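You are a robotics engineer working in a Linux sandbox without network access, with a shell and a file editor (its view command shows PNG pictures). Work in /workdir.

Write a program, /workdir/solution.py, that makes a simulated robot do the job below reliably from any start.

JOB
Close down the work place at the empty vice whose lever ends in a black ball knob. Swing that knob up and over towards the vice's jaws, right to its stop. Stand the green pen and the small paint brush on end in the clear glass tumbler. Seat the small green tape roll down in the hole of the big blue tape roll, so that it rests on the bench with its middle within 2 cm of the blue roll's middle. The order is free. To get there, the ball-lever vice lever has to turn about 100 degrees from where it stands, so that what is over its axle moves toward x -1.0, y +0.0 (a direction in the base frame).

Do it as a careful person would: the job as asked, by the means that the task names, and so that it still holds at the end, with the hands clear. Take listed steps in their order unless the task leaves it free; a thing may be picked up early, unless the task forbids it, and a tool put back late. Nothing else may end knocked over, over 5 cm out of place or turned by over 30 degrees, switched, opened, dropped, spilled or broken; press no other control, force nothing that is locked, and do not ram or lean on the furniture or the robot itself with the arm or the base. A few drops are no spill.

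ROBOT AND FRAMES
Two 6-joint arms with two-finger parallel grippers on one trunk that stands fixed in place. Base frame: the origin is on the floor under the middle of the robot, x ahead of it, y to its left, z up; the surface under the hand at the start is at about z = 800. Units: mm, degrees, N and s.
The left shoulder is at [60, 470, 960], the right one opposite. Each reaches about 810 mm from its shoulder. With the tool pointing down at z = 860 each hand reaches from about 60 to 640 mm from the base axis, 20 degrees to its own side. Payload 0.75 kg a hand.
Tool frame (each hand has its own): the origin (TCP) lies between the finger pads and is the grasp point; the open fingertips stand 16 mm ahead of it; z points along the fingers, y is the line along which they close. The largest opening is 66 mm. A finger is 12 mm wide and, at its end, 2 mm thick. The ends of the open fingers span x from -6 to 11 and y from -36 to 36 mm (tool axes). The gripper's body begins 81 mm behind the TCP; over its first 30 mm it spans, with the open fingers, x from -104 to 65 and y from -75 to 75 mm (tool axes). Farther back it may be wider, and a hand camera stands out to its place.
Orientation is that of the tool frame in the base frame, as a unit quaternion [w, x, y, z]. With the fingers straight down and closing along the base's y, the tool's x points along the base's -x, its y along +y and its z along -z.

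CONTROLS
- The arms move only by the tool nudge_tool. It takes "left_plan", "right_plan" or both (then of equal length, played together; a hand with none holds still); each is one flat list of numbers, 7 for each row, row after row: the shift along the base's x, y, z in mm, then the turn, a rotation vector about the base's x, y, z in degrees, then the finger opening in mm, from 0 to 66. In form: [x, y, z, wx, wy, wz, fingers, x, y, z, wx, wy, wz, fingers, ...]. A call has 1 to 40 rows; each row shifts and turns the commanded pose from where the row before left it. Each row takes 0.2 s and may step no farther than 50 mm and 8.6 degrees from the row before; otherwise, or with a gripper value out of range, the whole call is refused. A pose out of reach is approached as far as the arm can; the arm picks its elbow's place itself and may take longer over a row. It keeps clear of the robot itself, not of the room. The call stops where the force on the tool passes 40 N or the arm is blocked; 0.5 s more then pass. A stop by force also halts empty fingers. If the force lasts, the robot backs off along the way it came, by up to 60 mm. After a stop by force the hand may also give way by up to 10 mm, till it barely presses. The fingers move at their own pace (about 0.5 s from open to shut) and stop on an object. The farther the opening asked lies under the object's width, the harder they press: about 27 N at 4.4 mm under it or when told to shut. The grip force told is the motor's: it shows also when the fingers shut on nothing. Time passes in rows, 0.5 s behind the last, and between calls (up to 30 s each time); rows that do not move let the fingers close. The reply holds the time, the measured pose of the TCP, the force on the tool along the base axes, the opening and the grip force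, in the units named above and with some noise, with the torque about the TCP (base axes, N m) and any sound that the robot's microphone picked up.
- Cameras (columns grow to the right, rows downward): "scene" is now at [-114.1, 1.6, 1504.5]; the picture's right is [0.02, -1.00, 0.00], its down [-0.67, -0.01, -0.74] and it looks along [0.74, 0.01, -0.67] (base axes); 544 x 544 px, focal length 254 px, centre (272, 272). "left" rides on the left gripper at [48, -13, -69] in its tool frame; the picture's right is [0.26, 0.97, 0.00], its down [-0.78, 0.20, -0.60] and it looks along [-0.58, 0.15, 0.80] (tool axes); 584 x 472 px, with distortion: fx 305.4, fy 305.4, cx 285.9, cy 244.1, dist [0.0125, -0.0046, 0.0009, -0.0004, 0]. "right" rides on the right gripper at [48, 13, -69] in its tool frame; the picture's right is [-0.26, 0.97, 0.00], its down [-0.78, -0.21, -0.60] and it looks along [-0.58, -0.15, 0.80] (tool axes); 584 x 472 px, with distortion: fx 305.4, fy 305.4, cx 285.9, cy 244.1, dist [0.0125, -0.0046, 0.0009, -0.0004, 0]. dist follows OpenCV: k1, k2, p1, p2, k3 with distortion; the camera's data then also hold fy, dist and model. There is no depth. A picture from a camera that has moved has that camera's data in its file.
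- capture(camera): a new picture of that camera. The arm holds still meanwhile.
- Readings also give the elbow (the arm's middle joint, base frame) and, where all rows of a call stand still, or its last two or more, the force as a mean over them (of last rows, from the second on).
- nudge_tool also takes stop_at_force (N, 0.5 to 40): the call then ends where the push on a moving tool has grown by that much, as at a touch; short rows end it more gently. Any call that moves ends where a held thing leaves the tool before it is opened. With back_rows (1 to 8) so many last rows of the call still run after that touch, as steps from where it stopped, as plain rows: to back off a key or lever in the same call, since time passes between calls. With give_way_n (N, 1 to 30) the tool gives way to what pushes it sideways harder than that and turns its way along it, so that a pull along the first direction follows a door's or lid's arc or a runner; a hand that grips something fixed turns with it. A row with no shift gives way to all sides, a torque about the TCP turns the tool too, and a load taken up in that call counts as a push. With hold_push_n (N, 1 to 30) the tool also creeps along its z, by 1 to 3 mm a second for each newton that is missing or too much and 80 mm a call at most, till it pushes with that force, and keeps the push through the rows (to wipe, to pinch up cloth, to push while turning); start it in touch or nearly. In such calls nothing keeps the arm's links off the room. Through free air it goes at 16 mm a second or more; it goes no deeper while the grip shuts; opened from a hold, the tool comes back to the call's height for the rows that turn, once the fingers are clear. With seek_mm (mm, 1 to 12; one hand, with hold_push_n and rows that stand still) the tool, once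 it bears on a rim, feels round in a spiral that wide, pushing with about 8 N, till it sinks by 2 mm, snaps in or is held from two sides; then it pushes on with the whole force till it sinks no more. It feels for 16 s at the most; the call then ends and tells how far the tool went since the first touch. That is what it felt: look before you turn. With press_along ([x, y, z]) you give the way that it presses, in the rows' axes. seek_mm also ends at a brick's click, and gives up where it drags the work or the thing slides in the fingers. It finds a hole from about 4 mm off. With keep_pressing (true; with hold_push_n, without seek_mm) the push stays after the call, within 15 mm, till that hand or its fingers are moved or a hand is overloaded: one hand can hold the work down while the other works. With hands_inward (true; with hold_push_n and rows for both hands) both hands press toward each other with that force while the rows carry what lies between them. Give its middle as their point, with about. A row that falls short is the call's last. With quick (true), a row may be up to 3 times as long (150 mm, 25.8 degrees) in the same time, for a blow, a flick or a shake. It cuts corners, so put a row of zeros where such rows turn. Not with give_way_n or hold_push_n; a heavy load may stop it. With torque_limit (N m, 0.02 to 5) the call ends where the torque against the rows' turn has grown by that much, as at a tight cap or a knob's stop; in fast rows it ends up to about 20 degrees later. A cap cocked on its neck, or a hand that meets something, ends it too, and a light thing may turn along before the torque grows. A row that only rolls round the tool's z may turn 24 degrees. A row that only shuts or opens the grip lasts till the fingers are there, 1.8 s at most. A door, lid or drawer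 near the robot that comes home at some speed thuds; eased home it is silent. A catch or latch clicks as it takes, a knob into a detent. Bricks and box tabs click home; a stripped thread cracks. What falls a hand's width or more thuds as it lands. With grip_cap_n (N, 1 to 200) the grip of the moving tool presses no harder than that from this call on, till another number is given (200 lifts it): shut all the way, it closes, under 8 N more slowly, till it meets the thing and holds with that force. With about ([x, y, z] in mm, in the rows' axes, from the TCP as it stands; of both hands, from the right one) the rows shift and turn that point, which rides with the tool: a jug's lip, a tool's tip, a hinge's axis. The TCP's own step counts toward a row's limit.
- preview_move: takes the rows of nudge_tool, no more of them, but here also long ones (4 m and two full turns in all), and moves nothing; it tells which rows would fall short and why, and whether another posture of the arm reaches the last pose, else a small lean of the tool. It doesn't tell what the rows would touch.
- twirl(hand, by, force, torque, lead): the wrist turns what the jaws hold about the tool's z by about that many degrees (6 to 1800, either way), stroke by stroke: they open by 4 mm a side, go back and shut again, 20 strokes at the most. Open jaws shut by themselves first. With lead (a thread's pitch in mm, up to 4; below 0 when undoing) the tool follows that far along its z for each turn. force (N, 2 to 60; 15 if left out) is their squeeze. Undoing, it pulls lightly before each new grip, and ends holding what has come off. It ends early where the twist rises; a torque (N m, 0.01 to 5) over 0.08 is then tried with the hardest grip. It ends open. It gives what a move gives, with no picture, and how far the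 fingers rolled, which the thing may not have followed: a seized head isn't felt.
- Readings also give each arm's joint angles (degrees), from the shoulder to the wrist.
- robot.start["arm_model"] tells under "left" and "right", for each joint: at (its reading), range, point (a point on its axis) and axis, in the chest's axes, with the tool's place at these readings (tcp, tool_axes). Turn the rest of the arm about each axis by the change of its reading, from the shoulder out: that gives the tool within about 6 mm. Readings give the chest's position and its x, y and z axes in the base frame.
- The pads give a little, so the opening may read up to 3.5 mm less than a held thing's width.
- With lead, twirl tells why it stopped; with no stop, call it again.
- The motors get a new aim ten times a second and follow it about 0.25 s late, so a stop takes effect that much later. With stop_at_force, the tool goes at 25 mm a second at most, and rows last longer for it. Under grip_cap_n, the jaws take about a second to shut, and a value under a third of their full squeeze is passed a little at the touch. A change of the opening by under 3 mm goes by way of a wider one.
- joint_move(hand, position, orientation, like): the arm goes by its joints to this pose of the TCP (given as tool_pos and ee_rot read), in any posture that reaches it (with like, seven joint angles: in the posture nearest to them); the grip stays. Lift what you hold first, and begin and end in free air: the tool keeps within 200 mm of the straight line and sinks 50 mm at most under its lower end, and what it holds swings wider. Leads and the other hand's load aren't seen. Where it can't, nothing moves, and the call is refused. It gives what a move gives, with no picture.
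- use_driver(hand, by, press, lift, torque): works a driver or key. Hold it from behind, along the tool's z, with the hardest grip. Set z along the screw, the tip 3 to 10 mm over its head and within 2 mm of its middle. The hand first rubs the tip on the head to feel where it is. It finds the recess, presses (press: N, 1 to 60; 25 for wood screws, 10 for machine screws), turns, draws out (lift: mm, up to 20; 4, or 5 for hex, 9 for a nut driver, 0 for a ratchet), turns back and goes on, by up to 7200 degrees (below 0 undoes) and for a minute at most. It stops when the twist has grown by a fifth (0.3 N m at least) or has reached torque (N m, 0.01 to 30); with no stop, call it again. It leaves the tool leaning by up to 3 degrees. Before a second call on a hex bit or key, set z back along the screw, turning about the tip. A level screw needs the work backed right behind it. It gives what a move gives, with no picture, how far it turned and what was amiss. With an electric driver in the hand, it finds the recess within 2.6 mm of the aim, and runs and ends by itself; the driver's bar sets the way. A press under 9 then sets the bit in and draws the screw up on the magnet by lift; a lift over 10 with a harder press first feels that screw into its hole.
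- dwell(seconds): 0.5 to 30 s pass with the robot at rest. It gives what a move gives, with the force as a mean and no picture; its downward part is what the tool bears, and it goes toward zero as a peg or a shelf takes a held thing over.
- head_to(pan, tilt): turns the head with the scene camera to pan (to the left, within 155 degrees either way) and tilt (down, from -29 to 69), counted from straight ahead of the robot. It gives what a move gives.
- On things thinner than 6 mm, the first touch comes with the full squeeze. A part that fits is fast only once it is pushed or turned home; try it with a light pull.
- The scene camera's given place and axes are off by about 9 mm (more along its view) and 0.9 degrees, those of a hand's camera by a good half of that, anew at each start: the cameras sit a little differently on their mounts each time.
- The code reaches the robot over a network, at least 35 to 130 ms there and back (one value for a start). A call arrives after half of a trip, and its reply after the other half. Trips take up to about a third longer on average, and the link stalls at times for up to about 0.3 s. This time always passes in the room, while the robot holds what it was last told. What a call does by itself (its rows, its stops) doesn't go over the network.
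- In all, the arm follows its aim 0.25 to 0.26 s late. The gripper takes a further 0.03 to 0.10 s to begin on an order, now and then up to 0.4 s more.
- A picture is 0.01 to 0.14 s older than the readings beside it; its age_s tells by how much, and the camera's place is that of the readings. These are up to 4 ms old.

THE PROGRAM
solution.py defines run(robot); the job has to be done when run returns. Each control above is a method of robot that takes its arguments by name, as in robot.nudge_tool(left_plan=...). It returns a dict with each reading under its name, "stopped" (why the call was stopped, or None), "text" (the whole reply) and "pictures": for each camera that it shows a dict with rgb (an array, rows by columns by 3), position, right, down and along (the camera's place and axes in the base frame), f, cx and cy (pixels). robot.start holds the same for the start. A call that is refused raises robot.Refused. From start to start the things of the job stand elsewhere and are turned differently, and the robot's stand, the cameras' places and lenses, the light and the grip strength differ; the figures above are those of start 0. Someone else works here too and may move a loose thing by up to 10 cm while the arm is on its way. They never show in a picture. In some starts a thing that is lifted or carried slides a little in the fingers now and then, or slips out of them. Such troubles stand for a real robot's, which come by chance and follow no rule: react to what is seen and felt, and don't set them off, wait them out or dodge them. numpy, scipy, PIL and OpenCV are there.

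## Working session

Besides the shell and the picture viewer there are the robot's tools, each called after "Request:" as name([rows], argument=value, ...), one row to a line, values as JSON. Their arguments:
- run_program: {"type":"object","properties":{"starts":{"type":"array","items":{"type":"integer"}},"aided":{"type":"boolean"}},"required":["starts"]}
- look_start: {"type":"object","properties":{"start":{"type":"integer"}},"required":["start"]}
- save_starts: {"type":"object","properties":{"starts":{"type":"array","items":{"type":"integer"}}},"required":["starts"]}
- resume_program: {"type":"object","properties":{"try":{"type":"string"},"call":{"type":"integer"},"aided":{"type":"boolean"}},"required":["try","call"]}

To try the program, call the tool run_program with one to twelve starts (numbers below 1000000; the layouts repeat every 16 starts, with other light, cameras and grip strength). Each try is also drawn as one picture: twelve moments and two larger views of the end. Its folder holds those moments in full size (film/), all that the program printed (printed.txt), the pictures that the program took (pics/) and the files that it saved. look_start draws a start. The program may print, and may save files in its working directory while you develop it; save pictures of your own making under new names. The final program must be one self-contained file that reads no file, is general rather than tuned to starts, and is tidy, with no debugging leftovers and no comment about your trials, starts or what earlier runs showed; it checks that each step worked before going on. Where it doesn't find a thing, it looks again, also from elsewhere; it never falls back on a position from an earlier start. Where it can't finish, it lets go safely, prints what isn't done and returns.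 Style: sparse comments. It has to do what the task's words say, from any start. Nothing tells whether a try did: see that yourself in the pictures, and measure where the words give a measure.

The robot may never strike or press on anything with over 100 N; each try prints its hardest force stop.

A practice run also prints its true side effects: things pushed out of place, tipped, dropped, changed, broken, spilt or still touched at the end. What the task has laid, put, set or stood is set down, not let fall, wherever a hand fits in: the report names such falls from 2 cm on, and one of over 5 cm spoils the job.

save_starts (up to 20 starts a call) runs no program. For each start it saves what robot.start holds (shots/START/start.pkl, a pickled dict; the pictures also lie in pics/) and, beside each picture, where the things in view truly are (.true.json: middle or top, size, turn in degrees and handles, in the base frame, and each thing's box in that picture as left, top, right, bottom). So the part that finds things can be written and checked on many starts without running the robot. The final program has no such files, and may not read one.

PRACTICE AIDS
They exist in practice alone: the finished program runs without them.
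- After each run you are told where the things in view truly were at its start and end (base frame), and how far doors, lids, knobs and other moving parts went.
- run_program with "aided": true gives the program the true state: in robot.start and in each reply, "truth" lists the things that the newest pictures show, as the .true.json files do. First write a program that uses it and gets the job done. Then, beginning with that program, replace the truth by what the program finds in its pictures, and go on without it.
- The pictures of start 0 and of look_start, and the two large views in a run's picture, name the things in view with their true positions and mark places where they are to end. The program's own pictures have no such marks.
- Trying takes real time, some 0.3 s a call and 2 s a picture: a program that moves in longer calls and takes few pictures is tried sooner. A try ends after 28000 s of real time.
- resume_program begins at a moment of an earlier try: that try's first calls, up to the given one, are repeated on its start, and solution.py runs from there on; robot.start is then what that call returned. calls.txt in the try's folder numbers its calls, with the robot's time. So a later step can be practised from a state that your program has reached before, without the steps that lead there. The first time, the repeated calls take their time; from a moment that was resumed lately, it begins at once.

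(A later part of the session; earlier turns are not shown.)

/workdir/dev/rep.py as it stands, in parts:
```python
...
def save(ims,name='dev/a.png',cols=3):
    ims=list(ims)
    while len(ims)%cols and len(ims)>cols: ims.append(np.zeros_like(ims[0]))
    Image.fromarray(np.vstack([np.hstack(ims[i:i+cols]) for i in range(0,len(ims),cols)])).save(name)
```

Request:
run_program(starts=[50,51,52,53,54,55,56,57,58,59,60,61])

```text
start 50: the program ran to its end; ended at 435 s after 241 calls; force stops 0; side effects: none; picture: runs/027_start50/film.png
truly, at the start (base frame, mm): ball-lever vice lever middle [620.0, -87.0, 924.0], turned to 100.0 degrees (shut 0.0, open 100.0); green pen middle [403.0, -250.0, 804.0], turned 102.0 degrees; tumbler middle [241.0, -240.0, 846.0], turned 91.0 degrees; paint brush middle [414.0, -374.0, 806.0], turned 171.0 degrees; insulating tape middle [261.0, 201.0, 809.0], turned 39.0 degrees; bare core middle [512.0, 536.0, 908.0], turned -167.0 degrees; bare core middle [524.0, 439.0, 908.0], turned -104.0 degrees; ball-lever vice jaw middle [432.0, -87.0, 879.0], slid to -12.0 (shut -14.0, open 2.0); wound stator middle [514.0, 300.0, 935.0], turned 179.0 degrees; wound stator middle [471.0, 300.0, 898.0], turned -88.0 degrees; bare core middle [512.0, 537.0, 877.0], turned -110.0 degrees; bare core middle [522.0, 437.0, 877.0], turned -170.0 degrees; wound stator middle [558.0, 300.0, 972.0], turned -92.0 degrees; wound stator middle [427.0, 299.0, 861.0], turned -91.0 degrees; slot tamper middle [388.0, 519.0, 802.0], turned -90.0 degrees; bare core middle [602.0, 520.0, 939.0], turned -115.0 degrees
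truly, at the end (base frame, mm): ball-lever vice lever middle [526.0, -87.0, 925.0], turned to -6.0 degrees (shut 0.0, open 100.0); green pen middle [263.0, -257.0, 875.0], turned -151.0 degrees; tumbler middle [241.0, -240.0, 846.0], turned 91.0 degrees; paint brush middle [260.0, -237.0, 876.0], turned -173.0 degrees; insulating tape middle [271.0, -8.0, 809.0], turned -26.0 degrees; bare core middle [512.0, 536.0, 908.0], turned -167.0 degrees; bare core middle [524.0, 439.0, 908.0], turned -104.0 degrees; slot tamper middle [388.0, 519.0, 802.0], turned -90.0 degrees; wound stator middle [471.0, 300.0, 898.0], turned -88.0 degrees; bare core middle [512.0, 537.0, 877.0], turned -110.0 degrees; wound stator middle [514.0, 300.0, 935.0], turned 179.0 degrees; wound stator middle [427.0, 299.0, 861.0], turned -91.0 degrees; bare core middle [522.0, 437.0, 877.0], turned -170.0 degrees; wound stator middle [558.0, 300.0, 972.0], turned -92.0 degrees; wound stator middle [383.0, 299.0, 824.0], turned -90.0 degrees; insulation slip middle [411.0, 386.0, 800.0], turned -155.0 degrees
truly, parts that move: ball-lever vice lever turns from 0 (shut) to 100 (open) degrees: 100 at the start, -6 to 100 on the way, -6 at the end; ball-lever vice jaw slides from -14 (shut) to 2 (open) mm: -12 at the start, -12 to 0.7 on the way, 0.7 at the end; red-grip vice lever turns from 0 (shut) to 100 (open) degrees: -0.8 at the start, -0.8 to -0.8 on the way, -0.8 at the end; spray trigger turns from 0 (shut) to 20 (open) degrees: -0 at the start, -0 to -0 on the way, -0 at the end; red-grip vice jaw slides from -14 (shut) to 2 (open) mm: 0.1 at the start, 0.1 to 0.1 on the way, 0.1 at the end
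the green roll has moved
The work place is closed down.

start 51: the program ran to its end; ended at 413 s after 224 calls; force stops 0; side effects: none; picture: runs/027_start51/film.png
truly, at the start (base frame, mm): ball-lever vice lever middle [620.0, 113.0, 924.0], turned to 100.0 degrees (shut 0.0, open 100.0); green pen middle [419.0, -120.0, 804.0], turned 29.0 degrees; tumbler middle [294.0, -99.0, 846.0], turned 12.0 degrees; paint brush middle [271.0, -269.0, 806.0], turned 73.0 degrees; insulating tape middle [254.0, 438.0, 809.0], turned -168.0 degrees; slotted stator middle [391.0, -610.0, 908.0], turned -117.0 degrees; ball-lever vice jaw middle [433.0, 113.0, 879.0], slid to -12.0 (shut -14.0, open 2.0); masking tape middle [261.0, 236.0, 812.0], turned 180.0 degrees; slotted stator middle [395.0, -610.0, 836.0], turned -170.0 degrees; insulation slip middle [394.0, 165.0, 800.0], turned 170.0 degrees; wound stator middle [478.0, 408.0, 898.0], turned -179.0 degrees; wound stator middle [522.0, 409.0, 935.0], turned 91.0 degrees; wound stator middle [434.0, 409.0, 861.0], turned 179.0 degrees; wound stator middle [566.0, 408.0, 972.0], turned -90.0 degrees; wound stator middle [390.0, 408.0, 824.0], turned -89.0 degrees; wound stator middle [522.0, 409.0, 861.0], turned 178.0 degrees
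truly, at the end (base frame, mm): ball-lever vice lever middle [526.0, 113.0, 925.0], turned to -6.0 degrees (shut 0.0, open 100.0); green pen middle [301.0, -126.0, 876.0], turned -13.0 degrees; tumbler middle [294.0, -99.0, 846.0], turned 12.0 degrees; paint brush middle [311.0, -108.0, 876.0], turned 153.0 degrees; insulating tape middle [258.0, 234.0, 809.0], turned -158.0 degrees; slotted stator middle [391.0, -610.0, 908.0], turned -117.0 degrees; wound stator middle [471.0, 500.0, 898.0], turned -88.0 degrees; wound stator middle [514.0, 500.0, 935.0], turned 179.0 degrees; wound stator middle [427.0, 499.0, 861.0], turned -91.0 degrees; wound stator middle [478.0, 408.0, 898.0], turned -179.0 degrees; wound stator middle [434.0, 409.0, 861.0], turned 179.0 degrees; wound stator middle [522.0, 409.0, 935.0], turned 91.0 degrees; wound stator middle [558.0, 500.0, 972.0], turned -92.0 degrees; wound stator middle [383.0, 500.0, 824.0], turned -90.0 degrees; wound stator middle [390.0, 408.0, 824.0], turned -89.0 degrees; wound stator middle [566.0, 408.0, 972.0], turned -90.0 degrees
truly, parts that move: ball-lever vice lever turns from 0 (shut) to 100 (open) degrees: 100 at the start, -6 to 100 on the way, -6 at the end; ball-lever vice jaw slides from -14 (shut) to 2 (open) mm: -12 at the start, -12 to 0.7 on the way, 0.7 at the end; red-grip vice lever turns from 0 (shut) to 100 (open) degrees: -0.8 at the start, -0.8 to -0.8 on the way, -0.8 at the end; spray trigger turns from 0 (shut) to 20 (open) degrees: -0 at the start, -0 to -0 on the way, -0 at the end
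The work place is closed down.

start 52: the program ran to its end; ended at 467 s after 255 calls; force stops 0; side effects: none; picture: runs/027_start52/film.png
truly, at the start (base frame, mm): ball-lever vice lever middle [620.0, 113.0, 924.0], turned to 100.0 degrees (shut 0.0, open 100.0); green pen middle [443.0, -132.0, 804.0], turned 45.0 degrees; tumbler middle [312.0, -7.0, 846.0], turned 59.0 degrees; paint brush middle [263.0, -316.0, 806.0], turned -90.0 degrees; insulating tape middle [261.0, 397.0, 809.0], turned 166.0 degrees; slotted stator middle [391.0, -610.0, 908.0], turned -117.0 degrees; ball-lever vice jaw middle [433.0, 113.0, 879.0], slid to -12.0 (shut -14.0, open 2.0); masking tape middle [425.0, 253.0, 812.0], turned -180.0 degrees; slotted stator middle [395.0, -610.0, 836.0], turned -170.0 degrees; insulation slip middle [394.0, 165.0, 800.0], turned 170.0 degrees; wound stator middle [478.0, 408.0, 898.0], turned -179.0 degrees; wound stator middle [522.0, 409.0, 935.0], turned 91.0 degrees; wound stator middle [434.0, 409.0, 861.0], turned 179.0 degrees; wound stator middle [566.0, 408.0, 972.0], turned -90.0 degrees; wound stator middle [390.0, 408.0, 824.0], turned -89.0 degrees; wound stator middle [522.0, 409.0, 861.0], turned 178.0 degrees
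truly, at the end (base frame, mm): ball-lever vice lever middle [526.0, 113.0, 925.0], turned to -6.0 degrees (shut 0.0, open 100.0); green pen middle [284.0, -1.0, 876.0], turned 107.0 degrees; tumbler middle [312.0, -7.0, 846.0], turned 59.0 degrees; paint brush middle [302.0, 10.0, 876.0], turned -58.0 degrees; insulating tape middle [426.0, 251.0, 809.0], turned 179.0 degrees; slotted stator middle [391.0, -610.0, 908.0], turned -117.0 degrees; wound stator middle [471.0, 500.0, 898.0], turned -88.0 degrees; wound stator middle [514.0, 500.0, 935.0], turned 179.0 degrees; wound stator middle [427.0, 499.0, 861.0], turned -91.0 degrees; wound stator middle [478.0, 408.0, 898.0], turned -179.0 degrees; wound stator middle [434.0, 409.0, 861.0], turned 179.0 degrees; wound stator middle [522.0, 409.0, 935.0], turned 91.0 degrees; wound stator middle [558.0, 500.0, 972.0], turned -92.0 degrees; wound stator middle [383.0, 500.0, 824.0], turned -90.0 degrees; wound stator middle [390.0, 408.0, 824.0], turned -89.0 degrees; wound stator middle [566.0, 408.0, 972.0], turned -90.0 degrees
truly, parts that move: ball-lever vice lever turns from 0 (shut) to 100 (open) degrees: 100 at the start, -6 to 100 on the way, -6 at the end; ball-lever vice jaw slides from -14 (shut) to 2 (open) mm: -12 at the start, -12 to 0.7 on the way, 0.7 at the end; spray trigger turns from 0 (shut) to 20 (open) degrees: -0 at the start, -0 to -0 on the way, -0 at the end
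the green roll has moved
The work place is closed down.

start 53: the program ran to its end; ended at 432 s after 235 calls; force stops 0; side effects: none; picture: runs/027_start53/film.png
truly, at the start (base frame, mm): ball-lever vice lever middle [620.0, -87.0, 924.0], turned to 100.0 degrees (shut 0.0, open 100.0); green pen middle [400.0, -229.0, 804.0], turned -71.0 degrees; tumbler middle [278.0, -183.0, 846.0], turned 166.0 degrees; paint brush middle [331.0, -391.0, 806.0], turned 71.0 degrees; insulating tape middle [240.0, 210.0, 809.0], turned -143.0 degrees; bare core middle [512.0, 536.0, 908.0], turned -167.0 degrees; bare core middle [524.0, 439.0, 908.0], turned -104.0 degrees; wound stator middle [514.0, 300.0, 935.0], turned 179.0 degrees; wound stator middle [471.0, 300.0, 898.0], turned -88.0 degrees; bare core middle [512.0, 537.0, 877.0], turned -110.0 degrees; bare core middle [522.0, 437.0, 877.0], turned -170.0 degrees; wound stator middle [558.0, 300.0, 972.0], turned -92.0 degrees; wound stator middle [427.0, 299.0, 861.0], turned -91.0 degrees; slot tamper middle [388.0, 519.0, 802.0], turned -90.0 degrees; ball-lever vice jaw middle [432.0, -87.0, 879.0], slid to -12.0 (shut -14.0, open 2.0); bare core middle [602.0, 520.0, 939.0], turned -115.0 degrees
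truly, at the end (base frame, mm): ball-lever vice lever middle [526.0, -87.0, 925.0], turned to -6.0 degrees (shut 0.0, open 100.0); green pen middle [303.0, -197.0, 876.0], turned 33.0 degrees; tumbler middle [278.0, -183.0, 846.0], turned 166.0 degrees; paint brush middle [296.0, -177.0, 876.0], turned -163.0 degrees; insulating tape middle [414.0, 32.0, 809.0], turned 161.0 degrees; bare core middle [512.0, 536.0, 908.0], turned -167.0 degrees; bare core middle [524.0, 439.0, 908.0], turned -104.0 degrees; slot tamper middle [388.0, 519.0, 802.0], turned -90.0 degrees; bare core middle [512.0, 537.0, 877.0], turned -110.0 degrees; wound stator middle [471.0, 300.0, 898.0], turned -88.0 degrees; wound stator middle [514.0, 300.0, 935.0], turned 179.0 degrees; bare core middle [522.0, 437.0, 877.0], turned -170.0 degrees; wound stator middle [427.0, 299.0, 861.0], turned -91.0 degrees; wound stator middle [558.0, 300.0, 972.0], turned -92.0 degrees; insulation slip middle [411.0, 386.0, 800.0], turned -155.0 degrees; wound stator middle [383.0, 299.0, 824.0], turned -90.0 degrees
truly, parts that move: ball-lever vice lever turns from 0 (shut) to 100 (open) degrees: 100 at the start, -6 to 100 on the way, -6 at the end; ball-lever vice jaw slides from -14 (shut) to 2 (open) mm: -12 at the start, -12 to 0.7 on the way, 0.7 at the end; spray trigger turns from 0 (shut) to 20 (open) degrees: -0 at the start, -0 to -0 on the way, -0 at the end; red-grip vice lever turns from 0 (shut) to 100 (open) degrees: -0.8 at the start, -0.8 to -0.8 on the way, -0.8 at the end
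the green roll has moved
The work place is closed down.

start 54: the program ran to its end; ended at 584 s after 331 calls; force stops 0; side effects: none; picture: runs/027_start54/film.png
truly, at the start (base frame, mm): ball-lever vice lever middle [620.0, 113.0, 924.0], turned to 100.0 degrees (shut 0.0, open 100.0); green pen middle [456.0, -143.0, 804.0], turned -69.0 degrees; tumbler middle [294.0, -15.0, 846.0], turned 39.0 degrees; paint brush middle [296.0, -332.0, 806.0], turned -66.0 degrees; insulating tape middle [249.0, 363.0, 809.0], turned -179.0 degrees; slotted stator middle [391.0, -610.0, 908.0], turned -117.0 degrees; ball-lever vice jaw middle [433.0, 113.0, 879.0], slid to -12.0 (shut -14.0, open 2.0); slotted stator middle [395.0, -610.0, 836.0], turned -170.0 degrees; masking tape middle [343.0, 250.0, 812.0], turned -180.0 degrees; insulation slip middle [394.0, 165.0, 800.0], turned 170.0 degrees; wound stator middle [522.0, 409.0, 935.0], turned 91.0 degrees; wound stator middle [478.0, 408.0, 898.0], turned -179.0 degrees; wound stator middle [566.0, 408.0, 972.0], turned -90.0 degrees; wound stator middle [434.0, 409.0, 861.0], turned 179.0 degrees; wound stator middle [390.0, 408.0, 824.0], turned -89.0 degrees; wound stator middle [566.0, 407.0, 898.0], turned 90.0 degrees
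truly, at the end (base frame, mm): ball-lever vice lever middle [526.0, 113.0, 925.0], turned to -6.0 degrees (shut 0.0, open 100.0); green pen middle [308.0, -38.0, 875.0], turned 0.0 degrees; tumbler middle [294.0, -15.0, 846.0], turned 39.0 degrees; paint brush middle [277.0, -6.0, 876.0], turned -25.0 degrees; insulating tape middle [346.0, 250.0, 809.0], turned 128.0 degrees; slotted stator middle [391.0, -610.0, 908.0], turned -117.0 degrees; wound stator middle [471.0, 500.0, 898.0], turned -88.0 degrees; wound stator middle [514.0, 500.0, 935.0], turned 179.0 degrees; wound stator middle [427.0, 499.0, 861.0], turned -91.0 degrees; wound stator middle [478.0, 408.0, 898.0], turned -179.0 degrees; wound stator middle [434.0, 409.0, 861.0], turned 179.0 degrees; wound stator middle [522.0, 409.0, 935.0], turned 91.0 degrees; wound stator middle [558.0, 500.0, 972.0], turned -92.0 degrees; wound stator middle [383.0, 500.0, 824.0], turned -90.0 degrees; wound stator middle [390.0, 408.0, 824.0], turned -89.0 degrees; wound stator middle [566.0, 408.0, 972.0], turned -90.0 degrees
truly, parts that move: ball-lever vice lever turns from 0 (shut) to 100 (open) degrees: 100 at the start, -6 to 100 on the way, -6 at the end; ball-lever vice jaw slides from -14 (shut) to 2 (open) mm: -12 at the start, -12 to 0.7 on the way, 0.7 at the end; red-grip vice lever turns from 0 (shut) to 100 (open) degrees: -0.8 at the start, -0.8 to -0.8 on the way, -0.8 at the end; spray trigger turns from 0 (shut) to 20 (open) degrees: -0 at the start, -0 to -0 on the way, -0 at the end
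the green roll has moved
the right arm stopped: stopped in row 7 (right hand): the held thing left the tool; the commanded pose is now the measured one
the pen is not in the hand
the right arm stopped: stopped in row 11 (right hand): the held thing left the tool; the commanded pose is now the measured one
The work place is closed down.

start 55: the program ran to its end; ended at 474 s after 267 calls; force stops 0; side effects: none; picture: runs/027_start55/film.png
truly, at the start (base frame, mm): ball-lever vice lever middle [620.0, 113.0, 924.0], turned to 100.0 degrees (shut 0.0, open 100.0); green pen middle [371.0, -144.0, 804.0], turned -15.0 degrees; tumbler middle [419.0, -40.0, 846.0], turned -33.0 degrees; paint brush middle [285.0, -234.0, 806.0], turned 23.0 degrees; insulating tape middle [257.0, 450.0, 809.0], turned -171.0 degrees; ball-lever vice jaw middle [433.0, 113.0, 879.0], slid to -12.0 (shut -14.0, open 2.0); masking tape middle [329.0, 255.0, 812.0], turned -180.0 degrees; wound stator middle [478.0, 408.0, 898.0], turned -179.0 degrees; insulation slip middle [394.0, 165.0, 800.0], turned 170.0 degrees; wound stator middle [522.0, 409.0, 935.0], turned 91.0 degrees; wound stator middle [434.0, 409.0, 861.0], turned 179.0 degrees; wound stator middle [566.0, 408.0, 972.0], turned -90.0 degrees; wound stator middle [390.0, 408.0, 824.0], turned -89.0 degrees; insulation slip middle [509.0, -36.0, 800.0], turned 160.0 degrees; wound stator middle [471.0, 500.0, 898.0], turned -88.0 degrees; wound stator middle [522.0, 409.0, 861.0], turned 178.0 degrees
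truly, at the end (base frame, mm): ball-lever vice lever middle [526.0, 113.0, 925.0], turned to -6.0 degrees (shut 0.0, open 100.0); green pen middle [422.0, -30.0, 867.0], turned -102.0 degrees; tumbler middle [419.0, -40.0, 846.0], turned -33.0 degrees; paint brush middle [403.0, -15.0, 887.0], turned -57.0 degrees; insulating tape middle [327.0, 256.0, 809.0], turned 176.0 degrees; slotted stator middle [391.0, -610.0, 908.0], turned -117.0 degrees; wound stator middle [471.0, 500.0, 898.0], turned -88.0 degrees; wound stator middle [514.0, 500.0, 935.0], turned 179.0 degrees; wound stator middle [427.0, 499.0, 861.0], turned -91.0 degrees; wound stator middle [478.0, 408.0, 898.0], turned -179.0 degrees; wound stator middle [434.0, 409.0, 861.0], turned 179.0 degrees; wound stator middle [522.0, 409.0, 935.0], turned 91.0 degrees; wound stator middle [558.0, 500.0, 972.0], turned -92.0 degrees; wound stator middle [383.0, 500.0, 824.0], turned -90.0 degrees; wound stator middle [390.0, 408.0, 824.0], turned -89.0 degrees; wound stator middle [566.0, 408.0, 972.0], turned -90.0 degrees
truly, parts that move: ball-lever vice lever turns from 0 (shut) to 100 (open) degrees: 100 at the start, -6 to 100 on the way, -6 at the end; ball-lever vice jaw slides from -14 (shut) to 2 (open) mm: -12 at the start, -12 to 0.7 on the way, 0.7 at the end; spray trigger turns from 0 (shut) to 20 (open) degrees: -0 at the start, -0 to -0 on the way, -0 at the end
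the pen has moved
the pen is not in the hand
The work place is closed down.

start 56: the program ran to its end; ended at 452 s after 251 calls; force stops 0; side effects: none; picture: runs/027_start56/film.png
truly, at the start (base frame, mm): ball-lever vice lever middle [620.0, 113.0, 924.0], turned to 100.0 degrees (shut 0.0, open 100.0); green pen middle [420.0, -131.0, 804.0], turned -92.0 degrees; tumbler middle [305.0, 39.0, 846.0], turned -109.0 degrees; paint brush middle [323.0, -364.0, 806.0], turned 173.0 degrees; insulating tape middle [247.0, 363.0, 809.0], turned 53.0 degrees; ball-lever vice jaw middle [433.0, 113.0, 879.0], slid to -12.0 (shut -14.0, open 2.0); bare core middle [511.0, 736.0, 908.0], turned -167.0 degrees; slot tamper middle [387.0, 719.0, 802.0], turned -90.0 degrees; bare core middle [524.0, 639.0, 908.0], turned -104.0 degrees; wound stator middle [427.0, 499.0, 861.0], turned -91.0 degrees; wound stator middle [471.0, 500.0, 898.0], turned -88.0 degrees; bare core middle [511.0, 737.0, 877.0], turned -110.0 degrees; wound stator middle [383.0, 500.0, 824.0], turned -90.0 degrees; insulation slip middle [411.0, 587.0, 800.0], turned -155.0 degrees; bare core middle [522.0, 638.0, 877.0], turned -170.0 degrees; wound stator middle [514.0, 500.0, 935.0], turned 179.0 degrees
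truly, at the end (base frame, mm): ball-lever vice lever middle [526.0, 113.0, 925.0], turned to -6.0 degrees (shut 0.0, open 100.0); tumbler middle [305.0, 39.0, 846.0], turned -109.0 degrees; paint brush middle [291.0, 52.0, 876.0], turned -40.0 degrees; insulating tape middle [390.0, 251.0, 809.0], turned 55.0 degrees; slotted stator middle [391.0, -610.0, 908.0], turned -117.0 degrees; wound stator middle [471.0, 500.0, 898.0], turned -88.0 degrees; wound stator middle [514.0, 500.0, 935.0], turned 179.0 degrees; wound stator middle [427.0, 499.0, 861.0], turned -91.0 degrees; wound stator middle [478.0, 408.0, 898.0], turned -179.0 degrees; wound stator middle [434.0, 409.0, 861.0], turned 179.0 degrees; wound stator middle [522.0, 409.0, 935.0], turned 91.0 degrees; wound stator middle [558.0, 500.0, 972.0], turned -92.0 degrees; wound stator middle [383.0, 500.0, 824.0], turned -90.0 degrees; wound stator middle [390.0, 408.0, 824.0], turned -89.0 degrees; wound stator middle [566.0, 408.0, 972.0], turned -90.0 degrees; slotted stator middle [395.0, -610.0, 836.0], turned -170.0 degrees
truly, parts that move: ball-lever vice lever turns from 0 (shut) to 100 (open) degrees: 100 at the start, -6 to 100 on the way, -6 at the end; ball-lever vice jaw slides from -14 (shut) to 2 (open) mm: -12 at the start, -12 to 0.7 on the way, 0.7 at the end; spray trigger turns from 0 (shut) to 20 (open) degrees: -0 at the start, -0 to -0 on the way, -0 at the end
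the green roll has moved
The work place is closed down.

start 57: the program ran to its end; ended at 396 s after 223 calls; force stops 0; side effects: none; picture: runs/027_start57/film.png
truly, at the start (base frame, mm): ball-lever vice lever middle [620.0, 213.0, 924.0], turned to 100.0 degrees (shut 0.0, open 100.0); green pen middle [351.0, -97.0, 804.0], turned 11.0 degrees; tumbler middle [412.0, 28.0, 846.0], turned 86.0 degrees; paint brush middle [388.0, -240.0, 806.0], turned -61.0 degrees; insulating tape middle [259.0, 446.0, 809.0], turned 97.0 degrees; slotted stator middle [391.0, -510.0, 908.0], turned -117.0 degrees; ball-lever vice jaw middle [433.0, 213.0, 879.0], slid to -12.0 (shut -14.0, open 2.0); slotted stator middle [395.0, -510.0, 836.0], turned -170.0 degrees; masking tape middle [406.0, 349.0, 812.0], turned -180.0 degrees; insulation slip middle [394.0, 265.0, 800.0], turned 170.0 degrees; wound stator middle [478.0, 508.0, 898.0], turned -179.0 degrees; wound stator middle [522.0, 509.0, 935.0], turned 91.0 degrees; wound stator middle [434.0, 509.0, 861.0], turned 179.0 degrees; wound stator middle [566.0, 508.0, 972.0], turned -90.0 degrees; wound stator middle [390.0, 508.0, 824.0], turned -89.0 degrees; wound stator middle [522.0, 509.0, 861.0], turned 178.0 degrees
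truly, at the end (base frame, mm): ball-lever vice lever middle [526.0, 213.0, 925.0], turned to -6.0 degrees (shut 0.0, open 100.0); green pen middle [388.0, 37.0, 873.0], turned -84.0 degrees; tumbler middle [412.0, 28.0, 846.0], turned 86.0 degrees; paint brush middle [408.0, 47.0, 876.0], turned -75.0 degrees; insulating tape middle [404.0, 345.0, 809.0], turned 112.0 degrees; slotted stator middle [391.0, -510.0, 908.0], turned -117.0 degrees; wound stator middle [478.0, 508.0, 898.0], turned -179.0 degrees; wound stator middle [434.0, 509.0, 861.0], turned 179.0 degrees; wound stator middle [522.0, 509.0, 935.0], turned 91.0 degrees; slotted stator middle [395.0, -510.0, 836.0], turned -170.0 degrees; wound stator middle [471.0, 600.0, 898.0], turned -88.0 degrees; wound stator middle [390.0, 508.0, 824.0], turned -89.0 degrees; wound stator middle [566.0, 508.0, 972.0], turned -90.0 degrees; wound stator middle [514.0, 600.0, 935.0], turned 179.0 degrees; wound stator middle [427.0, 599.0, 861.0], turned -91.0 degrees; wound stator middle [558.0, 600.0, 972.0], turned -92.0 degrees
truly, parts that move: ball-lever vice lever turns from 0 (shut) to 100 (open) degrees: 100 at the start, -6 to 100 on the way, -6 at the end; ball-lever vice jaw slides from -14 (shut) to 2 (open) mm: -12 at the start, -12 to 0.7 on the way, 0.7 at the end; spray trigger turns from 0 (shut) to 20 (open) degrees: -0 at the start, -0 to -0 on the way, -0 at the end; red-grip vice lever turns from 0 (shut) to 100 (open) degrees: -0.8 at the start, -0.8 to -0.8 on the way, -0.8 at the end
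The work place is closed down.

start 58: the program ran to its end; ended at 397 s after 222 calls; force stops 0; side effects: none; picture: runs/027_start58/film.png
truly, at the start (base frame, mm): ball-lever vice lever middle [620.0, -87.0, 924.0], turned to 100.0 degrees (shut 0.0, open 100.0); green pen middle [416.0, -280.0, 804.0], turned 133.0 degrees; tumbler middle [306.0, -276.0, 846.0], turned -8.0 degrees; paint brush middle [305.0, -470.0, 806.0], turned 170.0 degrees; insulating tape middle [242.0, 296.0, 809.0], turned -101.0 degrees; bare core middle [512.0, 536.0, 908.0], turned -167.0 degrees; bare core middle [524.0, 439.0, 908.0], turned -104.0 degrees; wound stator middle [514.0, 300.0, 935.0], turned 179.0 degrees; wound stator middle [471.0, 300.0, 898.0], turned -88.0 degrees; wound stator middle [558.0, 300.0, 972.0], turned -92.0 degrees; bare core middle [512.0, 537.0, 877.0], turned -110.0 degrees; bare core middle [522.0, 437.0, 877.0], turned -170.0 degrees; wound stator middle [427.0, 299.0, 861.0], turned -91.0 degrees; ball-lever vice jaw middle [432.0, -87.0, 879.0], slid to -12.0 (shut -14.0, open 2.0); wound stator middle [602.0, 299.0, 1009.0], turned -178.0 degrees; bare core middle [602.0, 520.0, 939.0], turned -115.0 degrees
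truly, at the end (base frame, mm): ball-lever vice lever middle [526.0, -87.0, 925.0], turned to -6.0 degrees (shut 0.0, open 100.0); green pen middle [324.0, -295.0, 873.0], turned -160.0 degrees; tumbler middle [306.0, -276.0, 846.0], turned -8.0 degrees; paint brush middle [325.0, -274.0, 876.0], turned -177.0 degrees; insulating tape middle [399.0, 52.0, 809.0], turned -52.0 degrees; bare core middle [512.0, 536.0, 908.0], turned -167.0 degrees; bare core middle [524.0, 439.0, 908.0], turned -104.0 degrees; slot tamper middle [388.0, 519.0, 802.0], turned -90.0 degrees; wound stator middle [471.0, 300.0, 898.0], turned -88.0 degrees; bare core middle [512.0, 537.0, 877.0], turned -110.0 degrees; wound stator middle [514.0, 300.0, 935.0], turned 179.0 degrees; wound stator middle [427.0, 299.0, 861.0], turned -91.0 degrees; bare core middle [522.0, 437.0, 877.0], turned -170.0 degrees; wound stator middle [558.0, 300.0, 972.0], turned -92.0 degrees; wound stator middle [383.0, 299.0, 824.0], turned -90.0 degrees; insulation slip middle [411.0, 386.0, 800.0], turned -155.0 degrees
truly, parts that move: ball-lever vice lever turns from 0 (shut) to 100 (open) degrees: 100 at the start, -6 to 100 on the way, -6 at the end; ball-lever vice jaw slides from -14 (shut) to 2 (open) mm: -12 at the start, -12 to 0.7 on the way, 0.7 at the end; spray trigger turns from 0 (shut) to 20 (open) degrees: -0 at the start, -0 to -0 on the way, -0 at the end; red-grip vice lever turns from 0 (shut) to 100 (open) degrees: -0.8 at the start, -0.8 to -0.8 on the way, -0.8 at the end; red-grip vice jaw slides from -14 (shut) to 2 (open) mm: 0.1 at the start, 0.1 to 0.1 on the way, 0.1 at the end
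The work place is closed down.

start 59: the program ran to its end; ended at 464 s after 252 calls; force stops 0; side effects: none; picture: runs/027_start59/film.png
truly, at the start (base frame, mm): ball-lever vice lever middle [620.0, -87.0, 924.0], turned to 100.0 degrees (shut 0.0, open 100.0); green pen middle [270.0, -371.0, 804.0], turned -4.0 degrees; tumbler middle [336.0, -168.0, 846.0], turned 65.0 degrees; paint brush middle [334.0, -474.0, 806.0], turned 168.0 degrees; insulating tape middle [283.0, 206.0, 809.0], turned -172.0 degrees; bare core middle [511.0, 536.0, 908.0], turned -167.0 degrees; bare core middle [524.0, 439.0, 908.0], turned -104.0 degrees; wound stator middle [514.0, 300.0, 935.0], turned 179.0 degrees; wound stator middle [471.0, 300.0, 898.0], turned -88.0 degrees; bare core middle [511.0, 537.0, 877.0], turned -110.0 degrees; bare core middle [522.0, 438.0, 877.0], turned -170.0 degrees; wound stator middle [558.0, 300.0, 972.0], turned -92.0 degrees; ball-lever vice jaw middle [433.0, -87.0, 879.0], slid to -12.0 (shut -14.0, open 2.0); wound stator middle [427.0, 299.0, 861.0], turned -91.0 degrees; slot tamper middle [387.0, 519.0, 802.0], turned -90.0 degrees; bare core middle [601.0, 520.0, 939.0], turned -115.0 degrees
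truly, at the end (base frame, mm): ball-lever vice lever middle [526.0, -87.0, 925.0], turned to -6.0 degrees (shut 0.0, open 100.0); green pen middle [307.0, -165.0, 877.0], turned 111.0 degrees; tumbler middle [336.0, -168.0, 846.0], turned 65.0 degrees; paint brush middle [324.0, -153.0, 876.0], turned -47.0 degrees; insulating tape middle [346.0, 51.0, 809.0], turned 161.0 degrees; bare core middle [511.0, 536.0, 908.0], turned -167.0 degrees; bare core middle [524.0, 439.0, 908.0], turned -104.0 degrees; slot tamper middle [387.0, 519.0, 802.0], turned -90.0 degrees; bare core middle [511.0, 537.0, 877.0], turned -110.0 degrees; wound stator middle [471.0, 300.0, 898.0], turned -88.0 degrees; wound stator middle [514.0, 300.0, 935.0], turned 179.0 degrees; wound stator middle [427.0, 299.0, 861.0], turned -91.0 degrees; bare core middle [522.0, 438.0, 877.0], turned -170.0 degrees; wound stator middle [558.0, 300.0, 972.0], turned -92.0 degrees; insulation slip middle [411.0, 387.0, 800.0], turned -155.0 degrees; wound stator middle [383.0, 300.0, 824.0], turned -90.0 degrees
truly, parts that move: ball-lever vice lever turns from 0 (shut) to 100 (open) degrees: 100 at the start, -6 to 100 on the way, -6 at the end; ball-lever vice jaw slides from -14 (shut) to 2 (open) mm: -12 at the start, -12 to 0.7 on the way, 0.7 at the end; spray trigger turns from 0 (shut) to 20 (open) degrees: -0 at the start, -0 to -0 on the way, -0 at the end; red-grip vice lever turns from 0 (shut) to 100 (open) degrees: -0.8 at the start, -0.8 to -0.8 on the way, -0.8 at the end; red-grip vice jaw slides from -14 (shut) to 2 (open) mm: 0.1 at the start, 0.1 to 0.1 on the way, 0.1 at the end
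the pen has moved
The work place is closed down.

start 60: the program ran to its end; ended at 413 s after 230 calls; force stops 0; side effects: none; picture: runs/027_start60/film.png
truly, at the start (base frame, mm): ball-lever vice lever middle [620.0, -87.0, 924.0], turned to 100.0 degrees (shut 0.0, open 100.0); green pen middle [391.0, -452.0, 804.0], turned 61.0 degrees; tumbler middle [366.0, -154.0, 846.0], turned 136.0 degrees; paint brush middle [280.0, -450.0, 806.0], turned -108.0 degrees; insulating tape middle [283.0, 254.0, 809.0], turned -99.0 degrees; bare core middle [512.0, 536.0, 908.0], turned -167.0 degrees; bare core middle [524.0, 439.0, 908.0], turned -104.0 degrees; wound stator middle [514.0, 300.0, 935.0], turned 179.0 degrees; wound stator middle [471.0, 300.0, 898.0], turned -88.0 degrees; bare core middle [512.0, 537.0, 877.0], turned -110.0 degrees; bare core middle [522.0, 437.0, 877.0], turned -170.0 degrees; wound stator middle [558.0, 300.0, 972.0], turned -92.0 degrees; wound stator middle [427.0, 299.0, 861.0], turned -91.0 degrees; slot tamper middle [388.0, 519.0, 802.0], turned -90.0 degrees; ball-lever vice jaw middle [432.0, -87.0, 879.0], slid to -12.0 (shut -14.0, open 2.0); bare core middle [602.0, 520.0, 939.0], turned -115.0 degrees
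truly, at the end (base frame, mm): ball-lever vice lever middle [526.0, -87.0, 925.0], turned to -6.0 degrees (shut 0.0, open 100.0); green pen middle [384.0, -132.0, 876.0], turned 112.0 degrees; tumbler middle [366.0, -154.0, 846.0], turned 136.0 degrees; paint brush middle [362.0, -135.0, 876.0], turned -79.0 degrees; insulating tape middle [435.0, 61.0, 809.0], turned -52.0 degrees; bare core middle [512.0, 536.0, 908.0], turned -167.0 degrees; bare core middle [524.0, 439.0, 908.0], turned -104.0 degrees; wound stator middle [471.0, 300.0, 898.0], turned -88.0 degrees; slot tamper middle [388.0, 519.0, 802.0], turned -90.0 degrees; bare core middle [512.0, 537.0, 877.0], turned -110.0 degrees; wound stator middle [514.0, 300.0, 935.0], turned 179.0 degrees; wound stator middle [427.0, 299.0, 861.0], turned -91.0 degrees; bare core middle [522.0, 437.0, 877.0], turned -170.0 degrees; wound stator middle [558.0, 300.0, 972.0], turned -92.0 degrees; wound stator middle [383.0, 299.0, 824.0], turned -90.0 degrees; insulation slip middle [411.0, 386.0, 800.0], turned -155.0 degrees
truly, parts that move: ball-lever vice lever turns from 0 (shut) to 100 (open) degrees: 100 at the start, -6 to 100 on the way, -6 at the end; ball-lever vice jaw slides from -14 (shut) to 2 (open) mm: -12 at the start, -12 to 0.7 on the way, 0.7 at the end; spray trigger turns from 0 (shut) to 20 (open) degrees: -0 at the start, -0 to -0 on the way, -0 at the end; red-grip vice lever turns from 0 (shut) to 100 (open) degrees: -0.8 at the start, -0.8 to -0.8 on the way, -0.8 at the end; red-grip vice jaw slides from -14 (shut) to 2 (open) mm: 0.1 at the start, 0.1 to 0.1 on the way, 0.1 at the end
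The work place is closed down.

start 61: the program ran to its end; ended at 420 s after 230 calls; force stops 0; side effects: none; picture: runs/027_start61/film.png
truly, at the start (base frame, mm): ball-lever vice lever middle [620.0, 113.0, 924.0], turned to 100.0 degrees (shut 0.0, open 100.0); green pen middle [289.0, -111.0, 804.0], turned -81.0 degrees; tumbler middle [414.0, 29.0, 846.0], turned -130.0 degrees; paint brush middle [422.0, -227.0, 806.0], turned -33.0 degrees; insulating tape middle [234.0, 350.0, 809.0], turned 96.0 degrees; ball-lever vice jaw middle [433.0, 113.0, 879.0], slid to -12.0 (shut -14.0, open 2.0); masking tape middle [294.0, 257.0, 812.0], turned -180.0 degrees; insulation slip middle [394.0, 165.0, 800.0], turned 170.0 degrees; insulation slip middle [509.0, -36.0, 800.0], turned 160.0 degrees; wound stator middle [478.0, 408.0, 898.0], turned -179.0 degrees; wound stator middle [434.0, 409.0, 861.0], turned 179.0 degrees; insulation slip middle [543.0, -139.0, 800.0], turned -160.0 degrees; wound stator middle [522.0, 409.0, 935.0], turned 91.0 degrees; wound stator middle [390.0, 408.0, 824.0], turned -89.0 degrees; wound stator middle [566.0, 408.0, 972.0], turned -90.0 degrees
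truly, at the end (base frame, mm): ball-lever vice lever middle [526.0, 113.0, 925.0], turned to -6.0 degrees (shut 0.0, open 100.0); tumbler middle [414.0, 29.0, 846.0], turned -130.0 degrees; paint brush middle [406.0, 46.0, 876.0], turned -67.0 degrees; insulating tape middle [292.0, 256.0, 809.0], turned 94.0 degrees; slotted stator middle [391.0, -610.0, 908.0], turned -117.0 degrees; wound stator middle [471.0, 500.0, 898.0], turned -88.0 degrees; wound stator middle [514.0, 500.0, 935.0], turned 179.0 degrees; wound stator middle [427.0, 499.0, 861.0], turned -91.0 degrees; wound stator middle [478.0, 408.0, 898.0], turned -179.0 degrees; wound stator middle [434.0, 409.0, 861.0], turned 179.0 degrees; wound stator middle [522.0, 409.0, 935.0], turned 91.0 degrees; wound stator middle [558.0, 500.0, 972.0], turned -92.0 degrees; wound stator middle [383.0, 500.0, 824.0], turned -90.0 degrees; wound stator middle [390.0, 408.0, 824.0], turned -89.0 degrees; wound stator middle [566.0, 408.0, 972.0], turned -90.0 degrees; slotted stator middle [395.0, -610.0, 836.0], turned -170.0 degrees
truly, parts that move: ball-lever vice lever turns from 0 (shut) to 100 (open) degrees: 100 at the start, -6 to 100 on the way, -6 at the end; ball-lever vice jaw slides from -14 (shut) to 2 (open) mm: -12 at the start, -12 to 0.7 on the way, 0.7 at the end; red-grip vice lever turns from 0 (shut) to 100 (open) degrees: -0.8 at the start, -0.8 to -0.8 on the way, -0.8 at the end; spray trigger turns from 0 (shut) to 20 (open) degrees: -0 at the start, -0 to -0 on the way, -0 at the end
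The work place is closed down.
```

```bash
cd /workdir; for s in 54 55; do echo == $s; grep -v "  move " runs/027_start$s/dbg.txt | awk '$1>120' | cut -c1-150 | head -60; done; for s in 56 61; do grep "search_tumbler" runs/027_start$s/dbg.txt; done
```

```text
== 54
124 search  -> <brush [ 288.3 -303.2  808.2] ax[ 41 -91   0] s0.87>
124 picking  -> (right [ 285.7 -297.3  816.7] # 102.00)
126 confirm  -> <brush [ 287.8 -302.8  808.2] ax[ 41 -91   0] s0.82>
131   squeeze (0,) o 15.7 gf 33.1 shift [ 0.3  0.2 -0.1]
133 check_load  -> <brush [ 1.9 -0.1  9.9] ax[91  0 41] s0.75>
133 pick (brush) -> right
135 confirm  -> <tumbler [294.8 -13.7 894.7] ax[100   0   0] s0.53>
137 check_load  -> <brush [ 1.9 -0.1  9.9] ax[91  0 41] s0.75>
142 carried  -> <brush [271.7   2.6 917.1] ax[ 19 -12 -97] s1.00>
143   squeeze (29.7,) o 29.4 gf 0.0 shift [ 0.3  0.6 -1. ]
144 let_go (right 14 (0 55)) -> None
144 place (right) -> None
150 search  -> <tumbler [294.4 -11.2 894.7] ax[100   0   0] s0.60>
150 search_tumbler  -> <brush [265.1   2.  902.6] ax[ 54 -26 -80] s0.70>
150 is_put (brush) -> .
150 picking  -> (right [438.3 -87.  816.7] # 73.00)
156 search  -> <pen [ 456.  -134.2  806.8] ax[ 36 -93   0] s0.96>
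156 picking  -> (right [436.7 -85.  816.7] # 73.00)
158 confirm  -> <pen [ 455.7 -133.3  806.8] ax[ 36 -93   0] s0.85>
164   squeeze (0,) o 7.4 gf 32.8 shift [-0.5  0.2  0.2]
166 check_load  -> <pen [52.3 -0.  24.4] ax[97  0 26] s0.77>
166 pick (pen) -> right
167 STOPPED stopped in row 7 (right hand): the held thing left the tool; the commanded pose is now the measured one
167 place RAISED Trouble('the right arm stopped: stopped in row 7 (right hand): the held thing left the tool; the commanded pose is now the measured o
167 carried  -> <pen [ 371.6 -100.4  918. ] ax[ 74 -66 -16] s1.00>
169   squeeze (25.0,) o 25.0 gf 0.1 shift [ 0.5 -0.2  0.5]
175 search  -> <tumbler [293.8 -11.1 893. ] ax[100   0   0] s0.73>
175 search_tumbler  -> <pen [312.3 -36.4 875.5] ax[-16 -15  97] s0.05>
175 is_put (pen) -> .
181 search  -> <pen [420.2 -89.9 806.9] ax[ 47 -89   0] s0.74>
181 picking  -> (right [ 446.5 -139.9  816.7] # -63.00)
187 search  -> <pen [ 433.6 -112.8  807.1] ax[ 46 -89   0] s0.96>
187 picking  -> (right [ 459.  -161.5  816.7] # -63.00)
189 confirm  -> <pen [ 434.  -113.4  807.1] ax[ 46 -89   0] s0.87>
192   squeeze (0,) o 7.4 gf 32.6 shift [0.5 0.1 0.1]
193 check_load RAISED Trouble('the pen is not in the hand')
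193 pick RAISED Trouble('the pen is not in the hand')
193 carried  -> <pen [ 434.9 -112.1  847.4] ax[ 46 -89   0] s1.00>
194   squeeze (25.0,) o 25.0 gf 0.1 shift [ 0.1 -0.4  0.4]
200 search  -> <tumbler [295.8 -14.  892. ] ax[100   0   0] s0.70>
200 search_tumbler  -> <pen [283.7 -37.8 874.2] ax[-22  19 -96] s0.05>
200 is_put (pen) -> .
206 search  -> <pen [ 446.3 -111.7  806.7] ax[ 49 -87   0] s0.94>
206 picking  -> (right [421.5 -67.2 816.4] # 73.00)
212 search  -> <pen [ 445.5 -108.3  807.4] ax[ 48 -88   0] s0.96>
212 picking  -> (right [420.9 -63.7 816.4] # 73.00)
214 confirm  -> <pen [ 445.  -107.4  807.4] ax[ 49 -87   0] s0.85>
218   squeeze (0,) o 7.4 gf 33.3 shift [ 0.1 -0.3  0.1]
220 check_load  -> <pen [44.6 -0.2 14.3] ax[100   0   9] s0.77>
220 pick (pen) -> right
221 STOPPED stopped in row 11 (right hand): the held thing left the tool; the commanded pose is now the measured one
221 place RAISED Trouble('the right arm stopped: stopped in row 11 (right hand): the held thing left the tool; the commanded pose is now the measured 
221 carried  -> <pen [338.  -96.3 944.8] ax[ 99 -14  -9] s1.00>
223   squeeze (25.0,) o 25.0 gf 0.1 shift [ 0.1  0.1 -1.4]
229 search  -> <tumbler [293.3 -11.7 893. ] ax[100   0   0] s0.67>
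229 search_tumbler  -> <pen [296.  -38.1 879.6] ax[-10  24 -97] s0.06>
229 is_put (pen) -> .
235 search  -> <pen [361.4 -89.9 806.7] ax[ 89 -46   0] s0.96>
235 picking  -> (right [ 410.1 -115.2  816.7] # -63.00)
241 search  -> <pen [364.7 -91.5 805.2] ax[ 89 -46   0] s0.93>
== 55
122 carried  -> <brush [406.8 -18.  916.8] ax[ 11 -20 -97] s1.00>
123   squeeze (29.2,) o 29.2 gf 0.1 shift [-0.2 -0.1 -1.1]
124 let_go (right 14 (0 55)) -> None
124 place (right) -> None
130 search  -> <tumbler [419.6 -41.  893.8] ax[100   0   0] s0.83>
130 search_tumbler  -> <brush [400.4 -10.7 916.9] ax[ 17 -25 -95] s0.63>
130 is_put (brush) -> .
130 picking  -> (right [ 317.3 -130.6  816.3] # 73.00)
136 search  -> <pen [ 367.7 -142.5  806.1] ax[ 97 -25   0] s0.95>
136 picking  -> (right [ 315.  -128.8  816.7] # 73.00)
138 confirm RAISED Trouble('the pen has moved')
138 pick RAISED Trouble('the pen has moved')
139 picking  -> (right [ 315.  -128.8  816.7] # 73.00)
145 search  -> <pen [ 299.6 -146.2  809.5] ax[ 98 -22   0] s0.78>
145 picking  -> (right [ 246.4 -134.2  821.7] # 73.00)
147 confirm  -> <pen [ 297.  -145.2  809.5] ax[ 98 -22   0] s0.85>
152   squeeze (0,) o 0.0 gf 26.2 shift [1.  1.9 2. ]
153 check_load RAISED Trouble('the pen is not in the hand')
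153 pick RAISED Trouble('the pen is not in the hand')
153 carried  -> <pen [ 298.1 -140.5  852.5] ax[ 98 -22   0] s1.00>
154   squeeze (25.0,) o 25.0 gf 0.1 shift [0.3 0.2 0.2]
160 search  -> <tumbler [419.4 -40.6 893.1] ax[100   0   0] s0.78>
160 search_tumbler  -> <pen [399.7 -65.6 877.7] ax[  5  -2 100] s0.04>
160 is_put (pen) -> .
166 search  -> <pen [ 297.7 -144.4  805.9] ax[ 97 -23   0] s0.95>
166 picking  -> (right [ 244.7 -131.9  816.7] # 73.00)
172 search  -> <pen [ 297.7 -144.   806.1] ax[ 97 -23   0] s0.95>
172 picking  -> (right [ 244.7 -131.5  816.7] # 73.00)
174 confirm  -> <pen [ 296.5 -143.   806.1] ax[ 97 -22   0] s0.86>
180   squeeze (0,) o 7.5 gf 33.5 shift [-0.1  0.4  0.3]
182 check_load  -> <pen [46.9 -0.1 30.7] ax[91  0 41] s0.68>
182 pick (pen) -> right
184 confirm  -> <tumbler [421.6 -41.5 893.1] ax[100   0   0] s0.81>
186 check_load  -> <pen [50.6 -0.2 31.4] ax[91  0 41] s0.66>
196 carried  -> <pen [442.4 -35.7 885.6] ax[-18 -25 -95] s1.00>
197   squeeze (21.5,) o 21.5 gf 0.0 shift [ 0.5 -0.1  0.5]
198 let_go (right 14 (0 55)) -> None
198 place (right) -> None
204 search  -> <tumbler [421.5 -41.2 893.9] ax[100   0   0] s0.74>
204 search_tumbler  -> <pen [424.9 -27.8 873.2] ax[-12 -61 -78] s0.84>
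204 is_put (pen) -> .
211 search  -> <ball knob [ 735.3  113.1 1007.3] ax[100   0   0] s0.71>
214 confirm  -> <ball knob [ 736.3  115.8 1005.7] ax[100   0   0] s0.63>
218   squeeze (0,) o 31.5 gf 32.8 shift [-0.4 -0.5  0.5]
220   squeeze (66.0,) o 66.0 gf 0.1 shift [-1.4 -0.4 -0.3]
227 search_knob  -> <ball knob [ 663.2  114.9 1067. ] ax[100   0   0] s0.79>
229 confirm  -> <ball knob [ 664.6  115.1 1069. ] ax[100   0   0] s0.59>
233   squeeze (0,) o 32.2 gf 32.9 shift [-1.  -1.6  0.4]
238   squeeze (66.0,) o 66.0 gf 0.0 shift [-1.7  0.8 -1. ]
245 search_knob  -> <ball knob [ 417.8  113.4 1012.6] ax[100   0   0] s0.71>
245 swing_lever () -> None
251 search  -> <blue roll [336.3 251.5 825.8] ax[100   0   0] s0.76>
251 search  -> <green roll [329.5 255.1 821.4] ax[100   0   0] s0.95>
251 is_put (green roll) -> .
258 search  -> <tumbler [421.2 -41.1 893.6] ax[100   0   0] s0.61>
258 search_tumbler  -> <brush [403.8 -10.4 913.2] ax[ 11 -30 -95] s0.40>
258 is_put (brush) -> .
264 search  -> <tumbler [420.5 -43.6 892.1] ax[100   0   0] s0.76>
264 search_tumbler  -> <pen [424.3 -29.5 869.9] ax[12 63 77] s0.83>
264 is_put (pen) -> .
146 search_tumbler  -> <brush [280.4  57.8 903.2] ax[ 45 -40 -80] s0.53>
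186 search_tumbler  -> <pen [304.4  62.9 886.5] ax[-39  17  90] s0.77>
242 search_tumbler  -> <brush [281.1  59.1 903.9] ax[ 45 -40 -80] s0.57>
248 search_tumbler  -> <pen [305.2  64.2 882.7] ax[-40  18  90] s0.80>
133 search_tumbler  -> <brush [395.5  54.9 904.9] ax[ 23 -55 -80] s0.65>
168 search_tumbler  -> <pen [418.9  50.  882.9] ax[-31  39  87] s0.72>
221 search_tumbler  -> <brush [396.8  52.  899.9] ax[ 23 -52 -82] s0.55>
227 search_tumbler  -> <pen [420.   48.5 882.4] ax[-30  37  88] s0.81>
```

```bash
cd /workdir && cat > dev/endpics.py <<'EOF'
import sys,glob,os,numpy as np
from PIL import Image, ImageDraw
ims=[]
for a in sys.argv[1:]:
    d=glob.glob(f'runs/{a}')[0]
    fs=[f for f in sorted(glob.glob(d+'/pics/*.png'),key=lambda f:int(os.path.basename(f).split('_')[0]))]
    for f in (fs[-2],fs[-8]):
        im=Image.open(f).convert('RGB').resize((438,354)); ImageDraw.Draw(im).text((4,4),a+' '+os.path.basename(f),fill=(255,255,0)); ims.append(np.array(im))
while len(ims)%4: ims.append(np.zeros_like(ims[0]))
Image.fromarray(np.vstack([np.hstack(ims[i:i+4]) for i in range(0,len(ims),4)])).save('dev/a.png')
EOF
python3 dev/endpics.py 027_start56 027_start61 025_start49 027_start55
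```

```text
(no output)
```

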